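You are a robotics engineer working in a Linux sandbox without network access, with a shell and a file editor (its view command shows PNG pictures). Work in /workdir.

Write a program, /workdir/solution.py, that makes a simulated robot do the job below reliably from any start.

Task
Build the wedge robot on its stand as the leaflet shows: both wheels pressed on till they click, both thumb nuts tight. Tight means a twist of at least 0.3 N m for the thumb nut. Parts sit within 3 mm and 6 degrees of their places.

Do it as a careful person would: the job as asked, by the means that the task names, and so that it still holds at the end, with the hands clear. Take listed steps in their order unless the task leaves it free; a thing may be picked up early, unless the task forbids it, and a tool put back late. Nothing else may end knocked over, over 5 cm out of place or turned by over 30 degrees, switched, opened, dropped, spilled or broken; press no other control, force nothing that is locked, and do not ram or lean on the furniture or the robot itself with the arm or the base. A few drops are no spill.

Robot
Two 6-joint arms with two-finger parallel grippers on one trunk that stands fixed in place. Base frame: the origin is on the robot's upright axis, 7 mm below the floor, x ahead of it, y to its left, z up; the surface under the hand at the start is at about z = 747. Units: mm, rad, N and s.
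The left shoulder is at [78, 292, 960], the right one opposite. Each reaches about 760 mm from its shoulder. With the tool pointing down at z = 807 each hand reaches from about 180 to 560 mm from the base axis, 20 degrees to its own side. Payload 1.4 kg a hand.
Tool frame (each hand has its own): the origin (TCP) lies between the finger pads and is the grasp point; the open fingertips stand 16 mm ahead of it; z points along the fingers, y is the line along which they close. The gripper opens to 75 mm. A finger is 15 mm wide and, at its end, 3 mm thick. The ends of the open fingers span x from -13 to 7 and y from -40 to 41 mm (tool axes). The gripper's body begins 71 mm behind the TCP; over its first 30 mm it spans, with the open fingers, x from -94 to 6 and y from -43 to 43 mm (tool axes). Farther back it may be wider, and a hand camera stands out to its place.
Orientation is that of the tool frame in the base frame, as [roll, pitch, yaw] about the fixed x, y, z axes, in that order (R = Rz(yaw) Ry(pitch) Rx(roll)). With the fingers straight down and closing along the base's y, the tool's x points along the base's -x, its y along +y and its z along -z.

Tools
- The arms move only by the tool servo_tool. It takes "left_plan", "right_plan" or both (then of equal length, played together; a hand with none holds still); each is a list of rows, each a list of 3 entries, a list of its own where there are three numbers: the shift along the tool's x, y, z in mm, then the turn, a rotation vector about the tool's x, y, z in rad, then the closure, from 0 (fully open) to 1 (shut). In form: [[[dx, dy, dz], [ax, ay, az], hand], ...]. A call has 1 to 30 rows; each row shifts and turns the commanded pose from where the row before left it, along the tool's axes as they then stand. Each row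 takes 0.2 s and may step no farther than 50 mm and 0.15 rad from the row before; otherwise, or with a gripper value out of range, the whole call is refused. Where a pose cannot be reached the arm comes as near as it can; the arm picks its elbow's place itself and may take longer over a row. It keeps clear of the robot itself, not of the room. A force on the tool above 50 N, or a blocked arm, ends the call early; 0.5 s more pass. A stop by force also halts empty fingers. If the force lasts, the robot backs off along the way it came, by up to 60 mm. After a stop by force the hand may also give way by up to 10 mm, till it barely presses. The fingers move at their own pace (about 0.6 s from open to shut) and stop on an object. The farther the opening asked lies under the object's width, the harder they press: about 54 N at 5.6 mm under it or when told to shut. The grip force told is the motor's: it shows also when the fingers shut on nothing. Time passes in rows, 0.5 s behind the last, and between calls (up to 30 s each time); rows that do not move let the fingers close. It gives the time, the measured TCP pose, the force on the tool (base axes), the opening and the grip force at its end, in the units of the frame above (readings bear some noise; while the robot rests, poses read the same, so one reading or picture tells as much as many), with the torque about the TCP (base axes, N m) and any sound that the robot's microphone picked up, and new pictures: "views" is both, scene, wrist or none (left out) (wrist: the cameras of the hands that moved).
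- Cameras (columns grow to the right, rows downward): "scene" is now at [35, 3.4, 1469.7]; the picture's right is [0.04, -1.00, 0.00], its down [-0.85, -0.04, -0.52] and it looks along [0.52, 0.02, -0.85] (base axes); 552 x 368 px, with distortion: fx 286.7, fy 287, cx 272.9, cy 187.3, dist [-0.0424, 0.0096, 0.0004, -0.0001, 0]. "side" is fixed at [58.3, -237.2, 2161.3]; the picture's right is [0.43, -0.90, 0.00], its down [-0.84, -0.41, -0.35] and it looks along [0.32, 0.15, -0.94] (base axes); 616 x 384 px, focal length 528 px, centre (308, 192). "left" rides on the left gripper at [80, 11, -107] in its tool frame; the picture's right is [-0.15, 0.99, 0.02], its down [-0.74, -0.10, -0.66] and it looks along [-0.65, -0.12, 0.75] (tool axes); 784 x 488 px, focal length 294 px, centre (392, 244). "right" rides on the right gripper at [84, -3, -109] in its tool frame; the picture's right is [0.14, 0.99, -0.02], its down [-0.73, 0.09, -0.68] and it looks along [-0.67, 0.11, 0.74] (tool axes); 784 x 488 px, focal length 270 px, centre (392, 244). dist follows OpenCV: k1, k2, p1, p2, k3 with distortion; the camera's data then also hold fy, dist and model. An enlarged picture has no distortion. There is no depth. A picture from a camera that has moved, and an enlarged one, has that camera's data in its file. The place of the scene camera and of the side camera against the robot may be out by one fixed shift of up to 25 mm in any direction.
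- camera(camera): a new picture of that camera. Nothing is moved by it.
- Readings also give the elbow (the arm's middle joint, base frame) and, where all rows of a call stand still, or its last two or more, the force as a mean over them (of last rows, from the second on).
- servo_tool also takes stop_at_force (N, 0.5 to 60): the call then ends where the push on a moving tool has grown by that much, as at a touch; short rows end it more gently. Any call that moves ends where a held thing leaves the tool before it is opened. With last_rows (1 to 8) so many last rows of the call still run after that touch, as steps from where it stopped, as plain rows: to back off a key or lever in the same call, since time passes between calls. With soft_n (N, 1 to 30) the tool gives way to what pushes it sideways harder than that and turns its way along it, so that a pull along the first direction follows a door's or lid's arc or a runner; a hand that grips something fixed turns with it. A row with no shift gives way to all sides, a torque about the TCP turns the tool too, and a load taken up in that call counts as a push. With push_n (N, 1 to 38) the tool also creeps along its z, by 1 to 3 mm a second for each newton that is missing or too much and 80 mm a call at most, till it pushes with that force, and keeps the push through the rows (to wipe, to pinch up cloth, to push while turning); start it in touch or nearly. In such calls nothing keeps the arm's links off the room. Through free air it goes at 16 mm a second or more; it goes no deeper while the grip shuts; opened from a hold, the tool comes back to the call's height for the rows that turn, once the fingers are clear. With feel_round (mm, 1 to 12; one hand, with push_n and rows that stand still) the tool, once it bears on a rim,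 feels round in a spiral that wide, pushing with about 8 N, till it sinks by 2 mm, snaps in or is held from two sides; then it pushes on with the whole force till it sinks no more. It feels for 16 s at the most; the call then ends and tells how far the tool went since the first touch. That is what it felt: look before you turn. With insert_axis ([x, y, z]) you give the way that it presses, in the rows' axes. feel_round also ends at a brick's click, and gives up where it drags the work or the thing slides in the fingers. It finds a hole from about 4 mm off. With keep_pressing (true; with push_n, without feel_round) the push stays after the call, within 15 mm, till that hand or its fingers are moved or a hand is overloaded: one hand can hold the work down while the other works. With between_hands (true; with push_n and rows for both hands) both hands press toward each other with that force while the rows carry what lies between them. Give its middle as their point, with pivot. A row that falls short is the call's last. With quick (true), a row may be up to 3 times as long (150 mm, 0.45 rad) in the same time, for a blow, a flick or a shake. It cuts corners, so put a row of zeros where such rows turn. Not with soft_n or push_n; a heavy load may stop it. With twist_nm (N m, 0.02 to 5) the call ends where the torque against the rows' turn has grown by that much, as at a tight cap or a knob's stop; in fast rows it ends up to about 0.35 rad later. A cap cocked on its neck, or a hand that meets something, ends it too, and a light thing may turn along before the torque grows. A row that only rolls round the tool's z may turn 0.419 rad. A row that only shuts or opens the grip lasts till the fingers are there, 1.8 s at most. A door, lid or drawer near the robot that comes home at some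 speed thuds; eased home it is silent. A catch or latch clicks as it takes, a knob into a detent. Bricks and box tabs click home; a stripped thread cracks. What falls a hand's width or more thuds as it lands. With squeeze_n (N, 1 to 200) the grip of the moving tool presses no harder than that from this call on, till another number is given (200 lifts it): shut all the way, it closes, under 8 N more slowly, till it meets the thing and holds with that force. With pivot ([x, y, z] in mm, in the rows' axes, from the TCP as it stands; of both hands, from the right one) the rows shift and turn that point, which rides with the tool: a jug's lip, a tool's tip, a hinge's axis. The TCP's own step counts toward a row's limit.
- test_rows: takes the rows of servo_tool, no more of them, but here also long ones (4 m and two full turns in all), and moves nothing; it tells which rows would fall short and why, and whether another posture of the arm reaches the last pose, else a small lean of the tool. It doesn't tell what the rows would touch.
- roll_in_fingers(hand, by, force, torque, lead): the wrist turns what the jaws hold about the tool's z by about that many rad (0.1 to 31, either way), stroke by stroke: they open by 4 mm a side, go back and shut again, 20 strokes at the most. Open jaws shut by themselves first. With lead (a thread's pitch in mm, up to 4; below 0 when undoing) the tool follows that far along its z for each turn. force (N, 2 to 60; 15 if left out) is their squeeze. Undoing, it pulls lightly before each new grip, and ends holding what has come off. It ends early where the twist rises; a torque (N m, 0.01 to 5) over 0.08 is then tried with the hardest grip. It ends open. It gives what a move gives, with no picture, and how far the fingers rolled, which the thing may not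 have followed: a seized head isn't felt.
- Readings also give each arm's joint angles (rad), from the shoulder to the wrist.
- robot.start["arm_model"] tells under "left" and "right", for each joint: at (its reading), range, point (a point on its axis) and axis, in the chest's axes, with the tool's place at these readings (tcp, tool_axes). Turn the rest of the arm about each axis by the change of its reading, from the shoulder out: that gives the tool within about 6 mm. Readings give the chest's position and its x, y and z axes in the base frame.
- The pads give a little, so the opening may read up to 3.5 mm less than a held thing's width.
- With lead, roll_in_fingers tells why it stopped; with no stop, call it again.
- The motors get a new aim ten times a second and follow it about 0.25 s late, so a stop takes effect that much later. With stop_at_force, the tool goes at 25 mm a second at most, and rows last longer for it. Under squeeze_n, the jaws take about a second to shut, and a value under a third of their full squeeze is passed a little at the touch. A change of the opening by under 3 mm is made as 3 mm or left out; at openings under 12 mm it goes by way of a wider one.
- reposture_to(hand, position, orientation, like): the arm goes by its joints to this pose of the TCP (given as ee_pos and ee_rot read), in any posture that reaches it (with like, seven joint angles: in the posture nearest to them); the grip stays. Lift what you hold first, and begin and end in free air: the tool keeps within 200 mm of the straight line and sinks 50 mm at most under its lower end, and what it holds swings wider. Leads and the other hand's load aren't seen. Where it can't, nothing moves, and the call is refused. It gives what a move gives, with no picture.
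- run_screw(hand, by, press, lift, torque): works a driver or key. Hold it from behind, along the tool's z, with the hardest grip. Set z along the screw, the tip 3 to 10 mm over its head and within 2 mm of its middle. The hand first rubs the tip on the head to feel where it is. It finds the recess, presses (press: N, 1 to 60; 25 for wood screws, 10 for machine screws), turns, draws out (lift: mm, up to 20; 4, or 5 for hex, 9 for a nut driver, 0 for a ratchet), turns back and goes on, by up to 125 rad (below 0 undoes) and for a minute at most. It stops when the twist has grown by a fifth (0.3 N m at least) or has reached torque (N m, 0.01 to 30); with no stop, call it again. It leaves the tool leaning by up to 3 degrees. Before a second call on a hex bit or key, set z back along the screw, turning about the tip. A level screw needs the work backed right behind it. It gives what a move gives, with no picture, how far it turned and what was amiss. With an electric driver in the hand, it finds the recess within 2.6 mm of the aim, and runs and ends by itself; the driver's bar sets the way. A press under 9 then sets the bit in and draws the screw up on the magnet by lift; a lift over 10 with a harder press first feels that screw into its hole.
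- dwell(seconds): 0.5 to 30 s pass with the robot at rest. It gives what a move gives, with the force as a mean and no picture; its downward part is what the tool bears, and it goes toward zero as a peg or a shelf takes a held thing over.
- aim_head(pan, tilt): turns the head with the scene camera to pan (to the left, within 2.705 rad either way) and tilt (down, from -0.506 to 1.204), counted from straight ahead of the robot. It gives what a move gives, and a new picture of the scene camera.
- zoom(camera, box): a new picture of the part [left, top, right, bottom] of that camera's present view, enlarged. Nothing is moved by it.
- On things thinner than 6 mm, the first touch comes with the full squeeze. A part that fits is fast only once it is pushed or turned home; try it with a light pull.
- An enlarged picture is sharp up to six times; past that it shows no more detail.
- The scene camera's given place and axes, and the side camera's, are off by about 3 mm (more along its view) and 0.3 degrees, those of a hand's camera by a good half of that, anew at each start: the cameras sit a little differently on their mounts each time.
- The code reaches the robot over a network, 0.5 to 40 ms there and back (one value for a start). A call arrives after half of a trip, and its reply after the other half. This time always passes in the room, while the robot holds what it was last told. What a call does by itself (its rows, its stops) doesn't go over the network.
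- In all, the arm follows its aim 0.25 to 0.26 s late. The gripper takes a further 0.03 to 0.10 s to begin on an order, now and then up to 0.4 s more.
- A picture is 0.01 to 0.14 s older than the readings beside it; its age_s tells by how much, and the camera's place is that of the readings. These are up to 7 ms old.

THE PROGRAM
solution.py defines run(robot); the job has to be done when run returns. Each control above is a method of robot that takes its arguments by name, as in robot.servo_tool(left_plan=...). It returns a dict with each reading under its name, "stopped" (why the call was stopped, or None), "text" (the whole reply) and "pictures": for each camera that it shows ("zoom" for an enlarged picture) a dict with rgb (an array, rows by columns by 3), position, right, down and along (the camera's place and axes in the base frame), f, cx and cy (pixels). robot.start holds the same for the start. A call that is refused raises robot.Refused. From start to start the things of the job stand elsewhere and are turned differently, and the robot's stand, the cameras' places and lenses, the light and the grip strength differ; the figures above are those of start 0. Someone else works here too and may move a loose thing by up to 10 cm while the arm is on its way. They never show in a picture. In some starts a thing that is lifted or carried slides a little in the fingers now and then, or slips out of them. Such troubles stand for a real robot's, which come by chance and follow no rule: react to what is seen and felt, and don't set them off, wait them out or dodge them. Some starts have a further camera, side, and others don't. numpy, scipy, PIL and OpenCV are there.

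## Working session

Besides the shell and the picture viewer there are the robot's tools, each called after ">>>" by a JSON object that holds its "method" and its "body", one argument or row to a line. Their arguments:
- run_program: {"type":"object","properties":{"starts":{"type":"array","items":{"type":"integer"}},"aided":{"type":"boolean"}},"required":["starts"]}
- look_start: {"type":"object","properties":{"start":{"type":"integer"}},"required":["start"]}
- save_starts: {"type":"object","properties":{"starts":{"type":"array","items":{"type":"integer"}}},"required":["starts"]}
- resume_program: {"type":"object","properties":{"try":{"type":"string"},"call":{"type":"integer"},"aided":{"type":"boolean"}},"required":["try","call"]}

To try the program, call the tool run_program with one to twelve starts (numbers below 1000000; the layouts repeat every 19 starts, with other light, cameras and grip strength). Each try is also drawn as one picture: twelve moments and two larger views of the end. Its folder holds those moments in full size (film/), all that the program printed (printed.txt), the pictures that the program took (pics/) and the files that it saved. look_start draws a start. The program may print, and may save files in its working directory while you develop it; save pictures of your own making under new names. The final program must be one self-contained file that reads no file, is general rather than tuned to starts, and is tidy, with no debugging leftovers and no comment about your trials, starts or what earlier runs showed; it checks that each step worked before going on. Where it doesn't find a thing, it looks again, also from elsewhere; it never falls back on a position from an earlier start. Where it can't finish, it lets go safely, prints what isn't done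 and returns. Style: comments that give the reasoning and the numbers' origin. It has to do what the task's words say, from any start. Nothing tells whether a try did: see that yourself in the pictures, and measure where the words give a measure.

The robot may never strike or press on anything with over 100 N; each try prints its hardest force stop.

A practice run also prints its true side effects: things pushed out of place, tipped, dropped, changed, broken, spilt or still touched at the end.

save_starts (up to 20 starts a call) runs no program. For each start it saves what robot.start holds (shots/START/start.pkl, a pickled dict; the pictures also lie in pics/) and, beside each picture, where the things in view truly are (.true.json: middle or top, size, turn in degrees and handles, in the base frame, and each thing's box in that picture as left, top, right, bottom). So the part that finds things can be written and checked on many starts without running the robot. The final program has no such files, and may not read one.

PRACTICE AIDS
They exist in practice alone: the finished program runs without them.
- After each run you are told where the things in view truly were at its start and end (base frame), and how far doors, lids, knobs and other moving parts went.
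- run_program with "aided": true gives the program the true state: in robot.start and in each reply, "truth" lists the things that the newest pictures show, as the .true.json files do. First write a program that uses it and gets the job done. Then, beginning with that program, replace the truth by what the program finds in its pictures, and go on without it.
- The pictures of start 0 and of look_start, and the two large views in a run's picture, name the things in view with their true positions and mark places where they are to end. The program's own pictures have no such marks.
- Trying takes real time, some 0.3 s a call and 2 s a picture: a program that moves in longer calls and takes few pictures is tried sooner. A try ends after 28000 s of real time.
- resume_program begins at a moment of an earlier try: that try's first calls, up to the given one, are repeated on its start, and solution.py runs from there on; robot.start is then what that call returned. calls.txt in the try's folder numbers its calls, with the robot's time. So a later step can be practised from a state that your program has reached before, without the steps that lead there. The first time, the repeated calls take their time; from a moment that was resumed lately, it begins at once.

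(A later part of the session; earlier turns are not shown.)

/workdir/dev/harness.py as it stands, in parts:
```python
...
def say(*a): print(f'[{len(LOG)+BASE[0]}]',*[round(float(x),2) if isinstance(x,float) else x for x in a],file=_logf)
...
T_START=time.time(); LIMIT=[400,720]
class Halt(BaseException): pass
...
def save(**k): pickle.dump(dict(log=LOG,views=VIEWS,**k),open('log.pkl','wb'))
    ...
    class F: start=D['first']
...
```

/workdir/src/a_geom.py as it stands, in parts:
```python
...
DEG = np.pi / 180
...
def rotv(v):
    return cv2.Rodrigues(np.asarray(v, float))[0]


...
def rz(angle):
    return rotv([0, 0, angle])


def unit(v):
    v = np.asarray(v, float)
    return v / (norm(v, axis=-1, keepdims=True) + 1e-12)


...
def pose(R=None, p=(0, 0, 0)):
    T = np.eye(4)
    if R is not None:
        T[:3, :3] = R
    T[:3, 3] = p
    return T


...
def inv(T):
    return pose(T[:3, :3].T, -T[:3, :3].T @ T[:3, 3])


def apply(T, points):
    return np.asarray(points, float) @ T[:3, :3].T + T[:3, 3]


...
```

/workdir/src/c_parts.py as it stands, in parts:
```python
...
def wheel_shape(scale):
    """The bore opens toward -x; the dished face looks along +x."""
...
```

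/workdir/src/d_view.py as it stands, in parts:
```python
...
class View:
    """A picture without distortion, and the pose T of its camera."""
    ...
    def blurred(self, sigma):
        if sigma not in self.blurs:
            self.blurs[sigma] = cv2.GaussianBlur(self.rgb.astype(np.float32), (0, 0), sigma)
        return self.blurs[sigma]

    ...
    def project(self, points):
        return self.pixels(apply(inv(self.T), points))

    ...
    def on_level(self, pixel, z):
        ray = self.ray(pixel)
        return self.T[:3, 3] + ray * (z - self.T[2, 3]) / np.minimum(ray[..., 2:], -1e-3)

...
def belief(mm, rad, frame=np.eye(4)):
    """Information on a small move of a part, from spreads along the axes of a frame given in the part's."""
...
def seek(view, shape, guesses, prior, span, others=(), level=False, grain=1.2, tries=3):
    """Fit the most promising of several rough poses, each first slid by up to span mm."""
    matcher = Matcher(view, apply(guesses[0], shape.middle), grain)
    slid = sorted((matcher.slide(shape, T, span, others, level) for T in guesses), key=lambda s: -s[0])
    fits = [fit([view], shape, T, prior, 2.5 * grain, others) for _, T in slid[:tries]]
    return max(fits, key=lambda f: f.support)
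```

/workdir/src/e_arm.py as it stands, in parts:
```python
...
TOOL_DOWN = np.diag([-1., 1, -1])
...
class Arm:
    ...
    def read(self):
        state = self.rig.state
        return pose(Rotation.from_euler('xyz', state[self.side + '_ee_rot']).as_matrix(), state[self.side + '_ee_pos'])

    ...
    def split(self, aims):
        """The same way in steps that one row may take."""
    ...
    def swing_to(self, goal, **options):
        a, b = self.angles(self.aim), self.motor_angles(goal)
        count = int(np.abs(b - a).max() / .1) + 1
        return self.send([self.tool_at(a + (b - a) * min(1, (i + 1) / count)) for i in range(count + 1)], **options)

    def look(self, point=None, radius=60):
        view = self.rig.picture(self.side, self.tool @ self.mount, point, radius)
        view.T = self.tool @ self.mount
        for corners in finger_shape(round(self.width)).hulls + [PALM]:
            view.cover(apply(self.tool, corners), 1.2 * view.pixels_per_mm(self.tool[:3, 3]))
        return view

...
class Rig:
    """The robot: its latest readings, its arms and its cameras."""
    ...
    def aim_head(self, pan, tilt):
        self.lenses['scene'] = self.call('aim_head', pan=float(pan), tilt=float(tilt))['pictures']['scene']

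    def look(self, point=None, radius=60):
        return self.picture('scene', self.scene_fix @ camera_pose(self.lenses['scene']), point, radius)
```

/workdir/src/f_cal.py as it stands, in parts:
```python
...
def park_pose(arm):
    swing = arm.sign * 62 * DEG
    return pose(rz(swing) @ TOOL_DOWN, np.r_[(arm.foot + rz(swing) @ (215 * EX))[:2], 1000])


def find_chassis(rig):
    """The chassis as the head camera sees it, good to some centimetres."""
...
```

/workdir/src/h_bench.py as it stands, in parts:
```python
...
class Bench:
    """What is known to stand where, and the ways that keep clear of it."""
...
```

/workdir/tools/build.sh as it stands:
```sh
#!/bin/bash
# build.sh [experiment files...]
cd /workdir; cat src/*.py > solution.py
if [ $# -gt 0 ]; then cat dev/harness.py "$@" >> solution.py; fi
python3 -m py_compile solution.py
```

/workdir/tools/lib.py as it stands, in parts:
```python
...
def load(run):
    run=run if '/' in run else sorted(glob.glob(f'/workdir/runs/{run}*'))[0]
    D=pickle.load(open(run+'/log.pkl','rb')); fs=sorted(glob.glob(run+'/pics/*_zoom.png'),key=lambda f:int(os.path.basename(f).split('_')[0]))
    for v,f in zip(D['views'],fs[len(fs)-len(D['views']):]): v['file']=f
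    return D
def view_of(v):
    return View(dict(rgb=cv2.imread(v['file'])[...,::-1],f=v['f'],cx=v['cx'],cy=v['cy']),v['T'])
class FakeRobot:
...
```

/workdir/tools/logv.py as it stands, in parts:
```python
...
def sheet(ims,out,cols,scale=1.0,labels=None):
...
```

View /workdir/tmp/a.png

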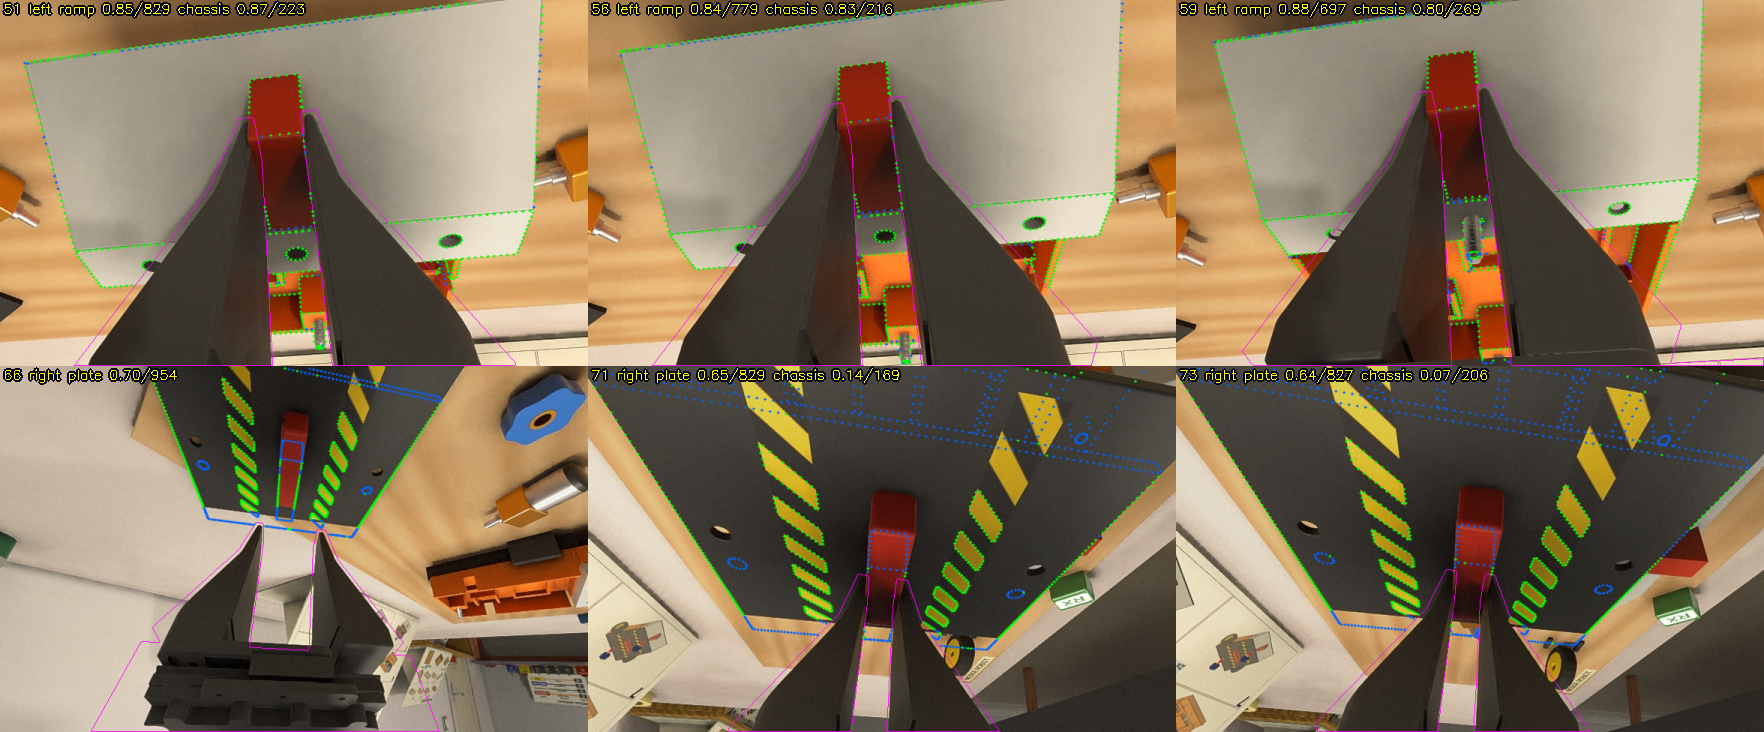

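```bash
cd /workdir && ls runs/015_start4/pics/*zoom.png | sort -t/ -k4 -n | sed -n '20,42p' | xargs -n1 basename | tr '\n' ' '; python3 - <<'EOF'
exec(open('/workdir/tools/lib.py').read())
fs=[f'runs/015_start4/pics/{n:03d}_zoom.png' for n in (45,46,96,99)]
sheet([cv2.imread(f)[...,::-1] for f in fs],'tmp/a.png',4,.55,fs)
EOF
cd runs/015_start4/pics; ls | awk -F_ '$1+0>110' | xargs rm
```

```text
053_zoom.png 054_zoom.png 055_zoom.png 056_zoom.png 057_zoom.png 058_zoom.png 059_zoom.png 060_zoom.png 064_zoom.png 071_zoom.png 073_zoom.png 076_zoom.png 078_zoom.png 080_zoom.png 083_zoom.png 087_zoom.png 092_zoom.png 099_zoom.png 101_zoom.png 103_zoom.png 105_zoom.png 107_zoom.png 110_zoom.png [ WARN:0@0.392] global loadsave.cpp:275 findDecoder imread_('runs/015_start4/pics/046_zoom.png'): can't open/read file: check file path/integrity
Traceback (most recent call last):
  File "<stdin>", line 3, in <module>
TypeError: 'NoneType' object is not subscriptable
```

View /workdir/tmp/a.png

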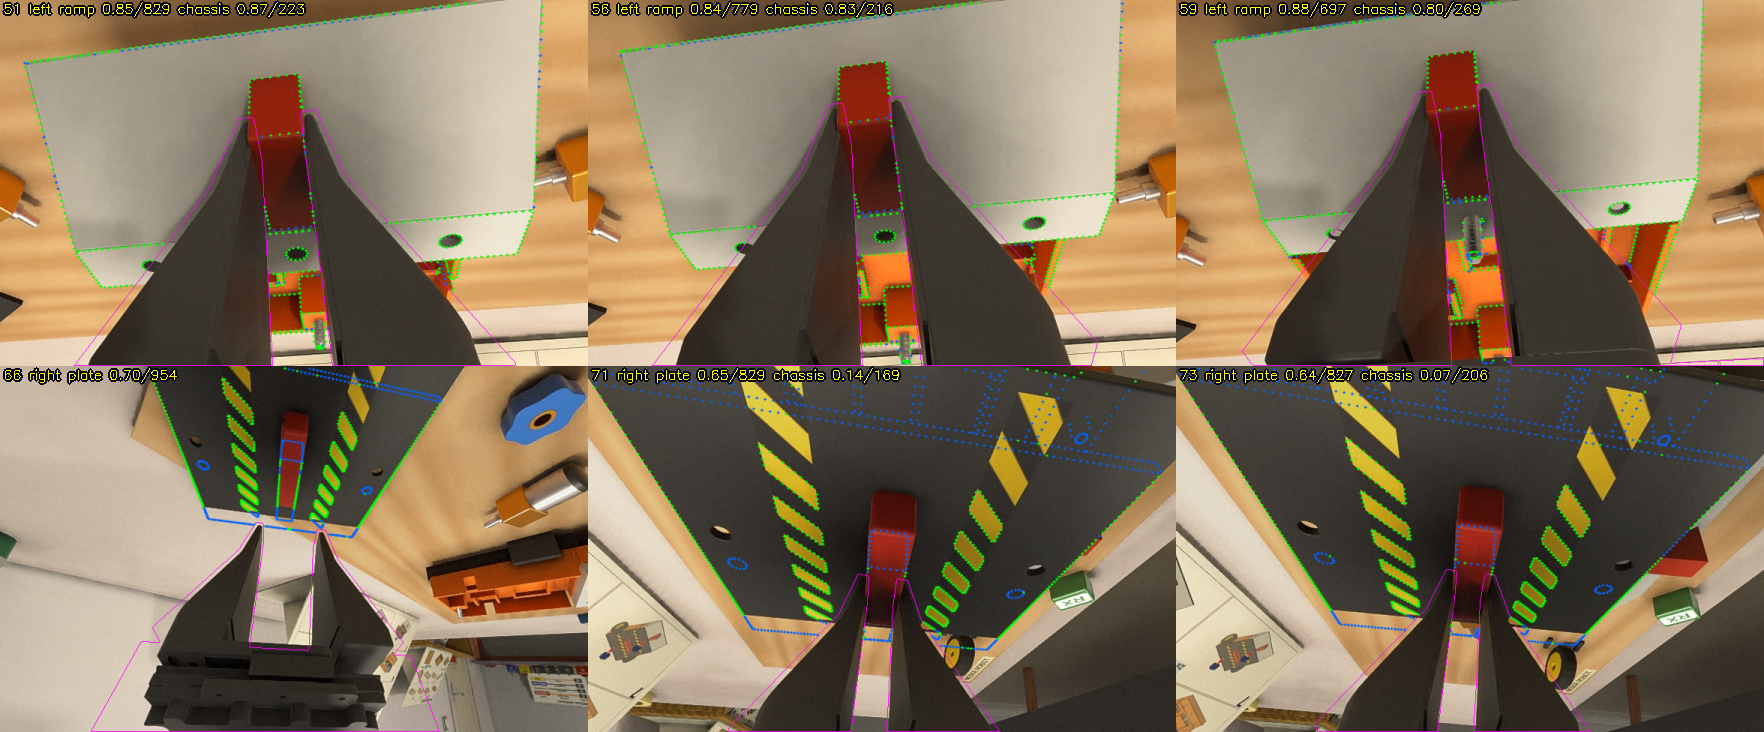

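```bash
cd /workdir && python3 - <<'EOF'
exec(open('/workdir/tools/lib.py').read())
fs=[f'runs/015_start4/pics/{n:03d}_zoom.png' for n in (59,60)]
ims=[cv2.imread(f)[...,::-1] for f in fs]
D=load('008_start4')
for v in D['views']:
    if 'wheel' in v['tag']: ims.append(view_of(v).rgb); fs.append(f"{v['n']} {v['camera']}")
print([(v['n'],v['tag'],v['camera']) for v in D['views']][18:])
sheet(ims,'tmp/a.png',4,.55,fs)
EOF
```

```text
[(38, {'name': 'gear motor', 'centre': [409.0, 137.0, 754.0], 'size': [22.0, 22.0, 63.0], 'yaw': -118.0, 'tilt': 90, 'foot_top_z': [743.0, 765.0]}, 'scene'), (39, {'name': 'gear motor', 'centre': [419.0, -168.0, 754.0], 'size': [22.0, 22.0, 63.0], 'yaw': 122.0, 'tilt': 90, 'foot_top_z': [743.0, 765.0]}, 'scene'), (40, {'name': 'battery pack', 'centre': [338.0, 117.0, 754.0], 'size': [55.0, 30.0, 21.0], 'yaw': -67.0, 'tilt': 0, 'foot_top_z': [743.0, 764.0]}, 'scene'), (41, {'name': 'radio receiver', 'centre': [305.0, -245.0, 753.0], 'size': [28.0, 24.0, 19.0], 'yaw': -25.0, 'tilt': 0, 'foot_top_z': [743.0, 762.0]}, 'scene'), (42, {'name': 'front ramp', 'centre': [538.0, 144.0, 759.0], 'size': [138.0, 71.0, 31.0], 'yaw': -110.0, 'tilt': 0, 'foot_top_z': [743.0, 775.0]}, 'scene'), (43, {'name': 'top plate', 'centre': [527.0, -359.0, 754.0], 'size': [138.0, 148.0, 21.0], 'yaw': -171.0, 'tilt': 0, 'foot_top_z': [743.0, 764.0]}, 'scene'), (44, {'name': 'robot wheel', 'centre': [341.0, 191.0, 767.0], 'size': [47.0, 47.0, 16.0], 'yaw': -7.0, 'tilt': 90, 'foot_top_z': [739.0, 794.0]}, 'scene'), (45, {'name': 'robot wheel', 'centre': [330.0, -202.0, 767.0], 'size': [47.0, 47.0, 16.0], 'yaw': 178.0, 'tilt': 90, 'foot_top_z': [739.0, 794.0]}, 'scene'), (46, {'name': 'thumb nut', 'centre': [264.0, -381.0, 751.0], 'size': [30.0, 26.0, 15.0], 'yaw': 166.0,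 'tilt': 0, 'foot_top_z': [743.0, 758.0]}, 'scene'), (47, {'name': 'thumb nut', 'centre': [435.0, 271.0, 751.0], 'size': [30.0, 26.0, 15.0], 'yaw': -40.0, 'tilt': 0, 'foot_top_z': [743.0, 758.0]}, 'scene'), (51, {'name': 'gear motor', 'centre': [409.0, 137.0, 754.0], 'size': [22.0, 22.0, 63.0], 'yaw': -118.0, 'tilt': 90, 'foot_top_z': [743.0, 765.0]}, 'left'), (55, {'name': 'gear motor', 'centre': [409.0, 137.0, 754.0], 'size': [22.0, 22.0, 63.0], 'yaw': -118.0, 'tilt': 90, 'foot_top_z': [743.0, 765.0]}, 'left'), (59, {'name': 'gear motor', 'centre': [409.0, 137.0, 754.0], 'size': [22.0, 22.0, 63.0], 'yaw': -118.0, 'tilt': 90, 'foot_top_z': [743.0, 765.0]}, 'left'), (63, {'name': 'gear motor', 'centre': [409.0, 137.0, 754.0], 'size': [22.0, 22.0, 63.0], 'yaw': -118.0, 'tilt': 90, 'foot_top_z': [743.0, 765.0]}, 'left'), (67, {'name': 'gear motor', 'centre': [409.0, 137.0, 754.0], 'size': [22.0, 22.0, 63.0], 'yaw': -118.0, 'tilt': 90, 'foot_top_z': [743.0, 765.0]}, 'left'), (71, {'name': 'gear motor', 'centre': [409.0, 137.0, 754.0], 'size': [22.0, 22.0, 63.0], 'yaw': -118.0, 'tilt': 90, 'foot_top_z': [743.0, 765.0]}, 'left'), (75, {'name': 'battery pack', 'centre': [338.0, 117.0, 754.0], 'size': [55.0, 30.0, 21.0], 'yaw': -67.0, 'tilt': 0, 'foot_top_z': [743.0, 764.0]}, 'left'), (79, {'name': 'battery pack', 'centre': [338.0, 117.0, 754.0], 'size': [55.0, 30.0, 21.0], 'yaw': -67.0, 'tilt': 0, 'foot_top_z': [743.0, 764.0]}, 'left'), (83, {'name': 'battery pack', 'centre': [338.0, 117.0, 754.0], 'size': [55.0, 30.0, 21.0], 'yaw': -67.0, 'tilt': 0, 'foot_top_z': [743.0, 764.0]}, 'left'), (87, {'name': 'battery pack', 'centre': [338.0, 117.0, 754.0], 'size': [55.0, 30.0, 21.0], 'yaw': -67.0, 'tilt': 0, 'foot_top_z': [743.0, 764.0]}, 'left'), (91, {'name': 'battery pack', 'centre':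 [338.0, 117.0, 754.0], 'size': [55.0, 30.0, 21.0], 'yaw': -67.0, 'tilt': 0, 'foot_top_z': [743.0, 764.0]}, 'left'), (95, {'name': 'battery pack', 'centre': [338.0, 117.0, 754.0], 'size': [55.0, 30.0, 21.0], 'yaw': -67.0, 'tilt': 0, 'foot_top_z': [743.0, 764.0]}, 'left'), (99, {'name': 'front ramp', 'centre': [538.0, 144.0, 759.0], 'size': [138.0, 71.0, 31.0], 'yaw': -110.0, 'tilt': 0, 'foot_top_z': [743.0, 775.0]}, 'left'), (104, {'name': 'front ramp', 'centre': [538.0, 144.0, 759.0], 'size': [138.0, 71.0, 31.0], 'yaw': -110.0, 'tilt': 0, 'foot_top_z': [743.0, 775.0]}, 'left'), (108, {'name': 'front ramp', 'centre': [538.0, 144.0, 759.0], 'size': [138.0, 71.0, 31.0], 'yaw': -110.0, 'tilt': 0, 'foot_top_z': [743.0, 775.0]}, 'left'), (112, {'name': 'front ramp', 'centre': [538.0, 144.0, 759.0], 'size': [138.0, 71.0, 31.0], 'yaw': -110.0, 'tilt': 0, 'foot_top_z': [743.0, 775.0]}, 'left'), (116, {'name': 'front ramp', 'centre': [538.0, 144.0, 759.0], 'size': [138.0, 71.0, 31.0], 'yaw': -110.0, 'tilt': 0, 'foot_top_z': [743.0, 775.0]}, 'left'), (121, {'name': 'front ramp', 'centre': [538.0, 144.0, 759.0], 'size': [138.0, 71.0, 31.0], 'yaw': -110.0, 'tilt': 0, 'foot_top_z': [743.0, 775.0]}, 'left'), (125, {'name': 'robot wheel', 'centre': [341.0, 191.0, 767.0], 'size': [47.0, 47.0, 16.0], 'yaw': -7.0, 'tilt': 90, 'foot_top_z': [739.0, 794.0]}, 'left'), (129, {'name': 'robot wheel', 'centre': [341.0, 191.0, 767.0], 'size': [47.0, 47.0, 16.0], 'yaw': -7.0, 'tilt': 90, 'foot_top_z': [739.0, 794.0]}, 'left'), (133, {'name': 'robot wheel', 'centre': [341.0, 191.0, 767.0], 'size': [47.0, 47.0, 16.0], 'yaw': -7.0, 'tilt': 90, 'foot_top_z': [739.0, 794.0]}, 'left'), (137, {'name': 'robot wheel', 'centre': [341.0, 191.0, 767.0], 'size': [47.0, 47.0, 16.0], 'yaw': -7.0, 'tilt': 90, 'foot_top_z':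 [739.0, 794.0]}, 'left'), (141, {'name': 'robot wheel', 'centre': [341.0, 191.0, 767.0], 'size': [47.0, 47.0, 16.0], 'yaw': -7.0, 'tilt': 90, 'foot_top_z': [739.0, 794.0]}, 'left'), (145, {'name': 'robot wheel', 'centre': [341.0, 191.0, 767.0], 'size': [47.0, 47.0, 16.0], 'yaw': -7.0, 'tilt': 90, 'foot_top_z': [739.0, 794.0]}, 'left'), (149, {'name': 'thumb nut', 'centre': [435.0, 271.0, 751.0], 'size': [30.0, 26.0, 15.0], 'yaw': -40.0, 'tilt': 0, 'foot_top_z': [743.0, 758.0]}, 'left'), (153, {'name': 'thumb nut', 'centre': [435.0, 271.0, 751.0], 'size': [30.0, 26.0, 15.0], 'yaw': -40.0, 'tilt': 0, 'foot_top_z': [743.0, 758.0]}, 'left'), (157, {'name': 'thumb nut', 'centre': [435.0, 271.0, 751.0], 'size': [30.0, 26.0, 15.0], 'yaw': -40.0, 'tilt': 0, 'foot_top_z': [743.0, 758.0]}, 'left'), (161, {'name': 'thumb nut', 'centre': [435.0, 271.0, 751.0], 'size': [30.0, 26.0, 15.0], 'yaw': -40.0, 'tilt': 0, 'foot_top_z': [743.0, 758.0]}, 'left'), (165, {'name': 'thumb nut', 'centre': [435.0, 271.0, 751.0], 'size': [30.0, 26.0, 15.0], 'yaw': -40.0, 'tilt': 0, 'foot_top_z': [743.0, 758.0]}, 'left'), (169, {'name': 'thumb nut', 'centre': [435.0, 271.0, 751.0], 'size': [30.0, 26.0, 15.0], 'yaw': -40.0, 'tilt': 0, 'foot_top_z': [743.0, 758.0]}, 'left'), (175, {'name': 'gear motor', 'centre': [419.0, -168.0, 754.0], 'size': [22.0, 22.0, 63.0], 'yaw': 122.0, 'tilt': 90, 'foot_top_z': [743.0, 765.0]}, 'right'), (179, {'name': 'gear motor', 'centre': [419.0, -168.0, 754.0], 'size': [22.0, 22.0, 63.0], 'yaw': 122.0, 'tilt': 90, 'foot_top_z': [743.0, 765.0]}, 'right'), (183, {'name': 'gear motor', 'centre': [419.0, -168.0, 754.0], 'size': [22.0, 22.0, 63.0], 'yaw': 122.0, 'tilt': 90, 'foot_top_z': [743.0, 765.0]}, 'right'), (187, {'name': 'gear motor', 'centre': [419.0, -168.0, 754.0], 'size':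 [22.0, 22.0, 63.0], 'yaw': 122.0, 'tilt': 90, 'foot_top_z': [743.0, 765.0]}, 'right'), (191, {'name': 'gear motor', 'centre': [419.0, -168.0, 754.0], 'size': [22.0, 22.0, 63.0], 'yaw': 122.0, 'tilt': 90, 'foot_top_z': [743.0, 765.0]}, 'right'), (195, {'name': 'gear motor', 'centre': [419.0, -168.0, 754.0], 'size': [22.0, 22.0, 63.0], 'yaw': 122.0, 'tilt': 90, 'foot_top_z': [743.0, 765.0]}, 'right'), (199, {'name': 'radio receiver', 'centre': [305.0, -245.0, 753.0], 'size': [28.0, 24.0, 19.0], 'yaw': -25.0, 'tilt': 0, 'foot_top_z': [743.0, 762.0]}, 'right'), (203, {'name': 'radio receiver', 'centre': [305.0, -245.0, 753.0], 'size': [28.0, 24.0, 19.0], 'yaw': -25.0, 'tilt': 0, 'foot_top_z': [743.0, 762.0]}, 'right'), (207, {'name': 'radio receiver', 'centre': [305.0, -245.0, 753.0], 'size': [28.0, 24.0, 19.0], 'yaw': -25.0, 'tilt': 0, 'foot_top_z': [743.0, 762.0]}, 'right'), (211, {'name': 'radio receiver', 'centre': [305.0, -245.0, 753.0], 'size': [28.0, 24.0, 19.0], 'yaw': -25.0, 'tilt': 0, 'foot_top_z': [743.0, 762.0]}, 'right'), (216, {'name': 'radio receiver', 'centre': [305.0, -245.0, 753.0], 'size': [28.0, 24.0, 19.0], 'yaw': -25.0, 'tilt': 0, 'foot_top_z': [743.0, 762.0]}, 'right'), (220, {'name': 'radio receiver', 'centre': [305.0, -245.0, 753.0], 'size': [28.0, 24.0, 19.0], 'yaw': -25.0, 'tilt': 0, 'foot_top_z': [743.0, 762.0]}, 'right'), (224, {'name': 'top plate', 'centre': [527.0, -359.0, 754.0], 'size': [138.0, 148.0, 21.0], 'yaw': -171.0, 'tilt': 0, 'foot_top_z': [743.0, 764.0]}, 'right'), (228, {'name': 'top plate', 'centre': [527.0, -359.0, 754.0], 'size': [138.0, 148.0, 21.0], 'yaw': -171.0, 'tilt': 0, 'foot_top_z': [743.0, 764.0]}, 'right'), (232, {'name': 'top plate', 'centre': [527.0, -359.0, 754.0], 'size': [138.0, 148.0, 21.0], 'yaw': -171.0, 'tilt':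 0, 'foot_top_z': [743.0, 764.0]}, 'right'), (236, {'name': 'top plate', 'centre': [527.0, -359.0, 754.0], 'size': [138.0, 148.0, 21.0], 'yaw': -171.0, 'tilt': 0, 'foot_top_z': [743.0, 764.0]}, 'right'), (240, {'name': 'top plate', 'centre': [527.0, -359.0, 754.0], 'size': [138.0, 148.0, 21.0], 'yaw': -171.0, 'tilt': 0, 'foot_top_z': [743.0, 764.0]}, 'right'), (244, {'name': 'top plate', 'centre': [527.0, -359.0, 754.0], 'size': [138.0, 148.0, 21.0], 'yaw': -171.0, 'tilt': 0, 'foot_top_z': [743.0, 764.0]}, 'right'), (248, {'name': 'robot wheel', 'centre': [330.0, -202.0, 767.0], 'size': [47.0, 47.0, 16.0], 'yaw': 178.0, 'tilt': 90, 'foot_top_z': [739.0, 794.0]}, 'right'), (252, {'name': 'robot wheel', 'centre': [330.0, -202.0, 767.0], 'size': [47.0, 47.0, 16.0], 'yaw': 178.0, 'tilt': 90, 'foot_top_z': [739.0, 794.0]}, 'right'), (256, {'name': 'robot wheel', 'centre': [330.0, -202.0, 767.0], 'size': [47.0, 47.0, 16.0], 'yaw': 178.0, 'tilt': 90, 'foot_top_z': [739.0, 794.0]}, 'right'), (260, {'name': 'robot wheel', 'centre': [330.0, -202.0, 767.0], 'size': [47.0, 47.0, 16.0], 'yaw': 178.0, 'tilt': 90, 'foot_top_z': [739.0, 794.0]}, 'right'), (264, {'name': 'robot wheel', 'centre': [330.0, -202.0, 767.0], 'size': [47.0, 47.0, 16.0], 'yaw': 178.0, 'tilt': 90, 'foot_top_z': [739.0, 794.0]}, 'right'), (268, {'name': 'robot wheel', 'centre': [330.0, -202.0, 767.0], 'size': [47.0, 47.0, 16.0], 'yaw': 178.0, 'tilt': 90, 'foot_top_z': [739.0, 794.0]}, 'right'), (272, {'name': 'thumb nut', 'centre': [264.0, -381.0, 751.0], 'size': [30.0, 26.0, 15.0], 'yaw': 166.0, 'tilt': 0, 'foot_top_z': [743.0, 758.0]}, 'right'), (277, {'name': 'thumb nut', 'centre': [264.0, -381.0, 751.0], 'size': [30.0, 26.0, 15.0], 'yaw': 166.0, 'tilt': 0, 'foot_top_z': [743.0, 758.0]}, 'right'), (281, {'name':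 'thumb nut', 'centre': [264.0, -381.0, 751.0], 'size': [30.0, 26.0, 15.0], 'yaw': 166.0, 'tilt': 0, 'foot_top_z': [743.0, 758.0]}, 'right'), (286, {'name': 'thumb nut', 'centre': [264.0, -381.0, 751.0], 'size': [30.0, 26.0, 15.0], 'yaw': 166.0, 'tilt': 0, 'foot_top_z': [743.0, 758.0]}, 'right'), (290, {'name': 'thumb nut', 'centre': [264.0, -381.0, 751.0], 'size': [30.0, 26.0, 15.0], 'yaw': 166.0, 'tilt': 0, 'foot_top_z': [743.0, 758.0]}, 'right'), (294, {'name': 'thumb nut', 'centre': [264.0, -381.0, 751.0], 'size': [30.0, 26.0, 15.0], 'yaw': 166.0, 'tilt': 0, 'foot_top_z': [743.0, 758.0]}, 'right')]
```

View /workdir/tmp/a.png

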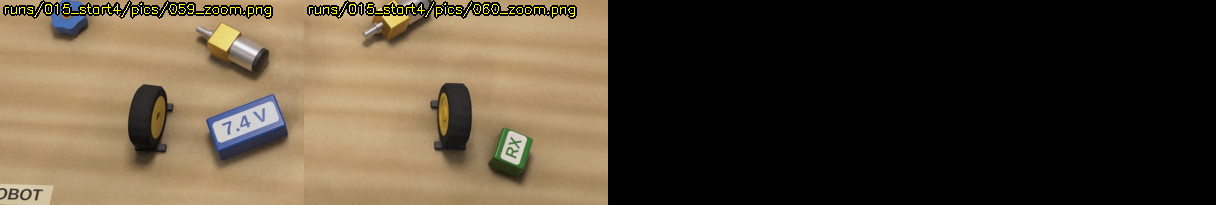

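```bash
cd /workdir && cat > tmp/face.py <<'EOF'
exec(open('/workdir/tools/lib.py').read())
ims=[];lab=[]
for run in ('008_start4','008_start18'):
    D=load(run); s=D['scale']; sh=wheel_shape(s)
    for v in D['views']:
        t=v['tag']
        if not isinstance(t,dict) or 'wheel' not in t['name']: continue
        V=view_of(v); F=seek(V,sh,[pose(rz((t['yaw']+90)*DEG),t['centre'])],belief(8,.05),22,grain=.9); T=F.T
        eye=apply(inv(T),V.T[:3,3]); d=np.sign(eye[0]); g=np.arange(-18,18,.25); Y,Z=np.meshgrid(g,-g)
        im=cv2.remap(V.rgb,V.project(apply(T,s*np.dstack([0*Y+8*d,Y,Z]))).astype(np.float32),None,cv2.INTER_LINEAR)
        r=np.hypot(Y,Z); L=cv2.GaussianBlur(im[...,:2].mean(2),(0,0),1); k=np.percentile(L[r<3.5],15)/np.median(L[(r>7)&(r<12)])
        ims.append(im); lab.append(f"{v['camera'][0]} {abs(unit(eye)[0]):.2f} {k:.2f}")
sheet(ims,'tmp/a.png',10,1,lab)
EOF
python3 tmp/face.py
```

```text
(no output)
```

View /workdir/tmp/a.png

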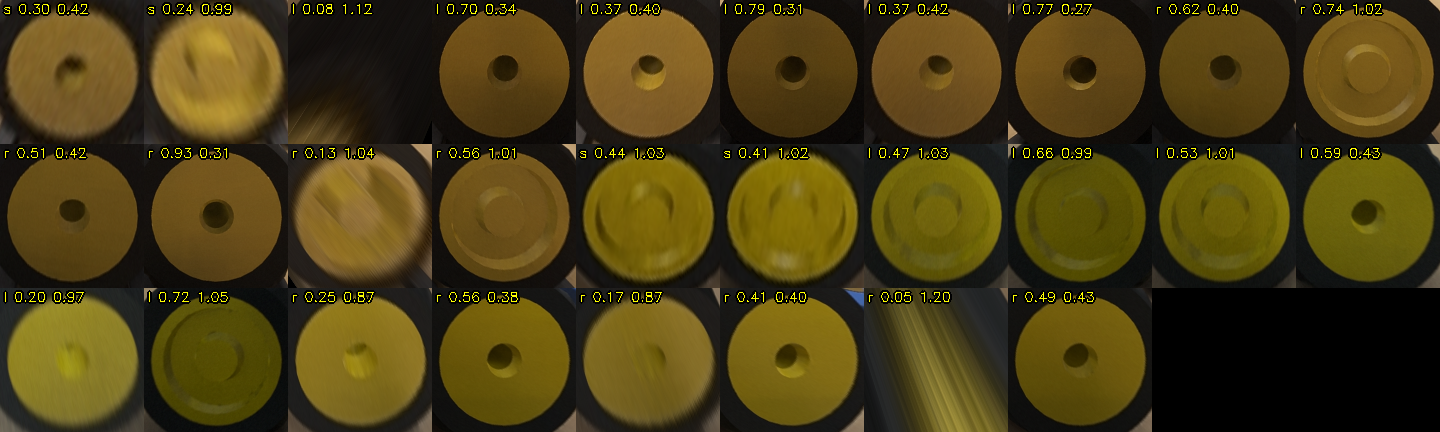

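```bash
cd /workdir && cat > tmp/cue.py <<'EOF'
exec(open('/workdir/tools/lib.py').read())
def cues(view,ppm):
    im=view.blurred(max(.6,round(1.5*ppm,1))); R,G,B=im.transpose(2,0,1); L=im.max(2)+30
    def hat(x,mm): k=int(mm*ppm)|1; return cv2.morphologyEx(x,cv2.MORPH_TOPHAT,np.ones((k,k),np.uint8))
    def bl(x,mm): return cv2.GaussianBlur(x,(0,0),mm*ppm)
    return dict(blue=bl(np.maximum(0,np.minimum(B-R,2*(B-G)))/L,4),green=bl(np.maximum(0,np.minimum(G-R,2*(G-B)))/L,6),red=bl(np.maximum(0,np.minimum(R-G,R-2*G+B))/L,4),
      dark=bl(hat(-np.log(L),60),5),yellow=bl(hat((np.minimum(R,G)-B)/L,40),3))
names={'nut':'blue','pack':'blue','receiver':'green','ramp':'red','plate':'red','wheel':'dark','motor':'yellow'}
ims=[]
for n in range(19):
    S=FakeRobot(n).start; P=S['pictures']['scene']; V=View(P); tr=json.load(open(glob.glob(f'shots/{n}/pics/*scene.true.json')[0]))
    tr=tr if isinstance(tr,list) else tr['things']
    ch=[t for t in tr if 'chassis' in t['name']][0]; z=ch['foot_top_z'][0]-10; Bd=pose(rz(ch['yaw']*DEG),ch['centre'])
    pl=apply(inv(Bd),V.on_level(np.dstack(np.meshgrid(np.arange(V.width),np.arange(V.height))),z)); ok=(np.abs(pl[...,0])<470)&(pl[...,1]>-260)&(pl[...,1]<200)&~((np.abs(pl[...,0])<90)&(np.abs(pl[...,1])<100))
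    C=cues(V,.36); out=[]
    for c,m in C.items():
        m=m*ok; rest=m.copy(); vals=[]
        for t in tr:
            k=t['name'].split()[-1]
            if k in names:
                l,tp,r,b=[max(0,int(x)) for x in t['box']]; rest[max(0,tp-4):b+5,max(0,l-4):r+5]=0
                if names[k]==c: vals.append(round(float(m[tp:b+1,l:r+1].max()),2))
        out.append(f'{c[0]} {sorted(vals)}|{rest.max():.2f}')
    print(n,' '.join(out).replace('0.','.'))
    if n in(4,7,13): ims+= [V.rgb]+[cv2.applyColorMap((np.clip(C[c]*ok*g,0,1)*255).astype(np.uint8),cv2.COLORMAP_VIRIDIS)[...,::-1] for c,g in(('yellow',4),('dark',.8))]
sheet(ims,'tmp/a.png',3,.9)
EOF
python3 tmp/cue.py
```

```text
0 b [.13, .35, .37]|.00 g [.02]|.00 r [.01, .52]|.24 d [.94, 1.0]|1.12 y [.15, .18]|.14Traceback (most recent call last):
  File "/workdir/tmp/cue.py", line 21, in <module>
    l,tp,r,b=[max(0,int(x)) for x in t['box']]; rest[max(0,tp-4):b+5,max(0,l-4):r+5]=0
                                     ~^^^^^^^
KeyError: 'box'
```

View /workdir/tmp/a.png

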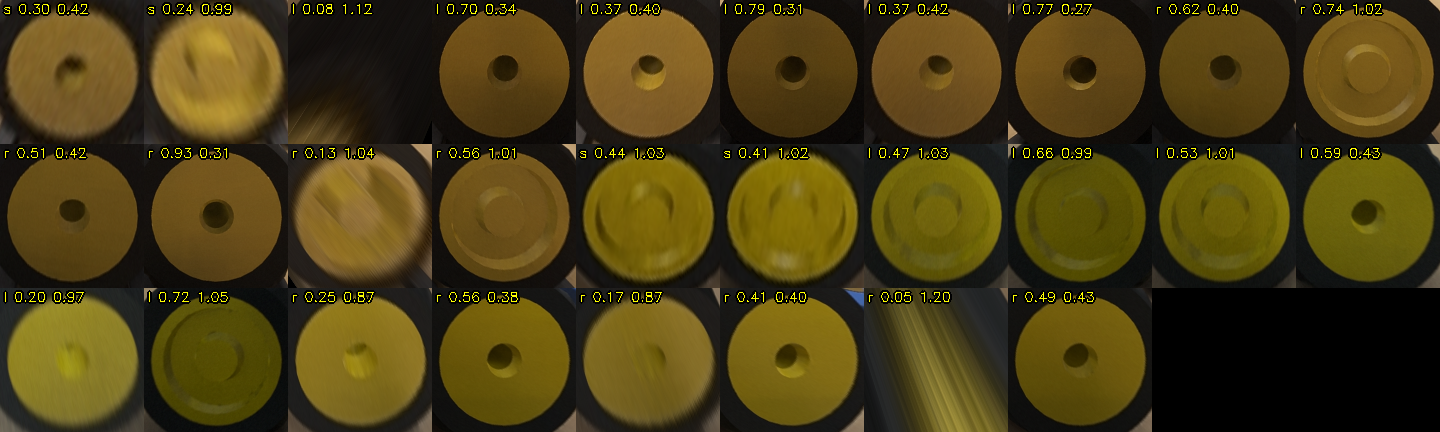

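```bash
cd /workdir && cat > dev/x7.py <<'EOF'
def run(robot):
    rig=Rig(robot)
    for a in rig.arms: a.swing_to(park_pose(a))
    rig.aim_head(0,1.05); place=find_chassis(rig); bench=Bench(rig,.96,place)
    for x,y in product((-300,0,300),(-130,80)): rig.look(apply(bench.board,(x,y,10)),135)
    for a in rig.arms:
        a.swing_to(pose(rz(-a.sign*100*DEG)@TOOL_DOWN@rotv([0,.2,0]),(270,a.sign*230,950))); a.look()
    say(time.time()-T_START); save(place=place,scale=.96)
EOF
tools/build.sh dev/x7.py
```

```text
(no output)
```

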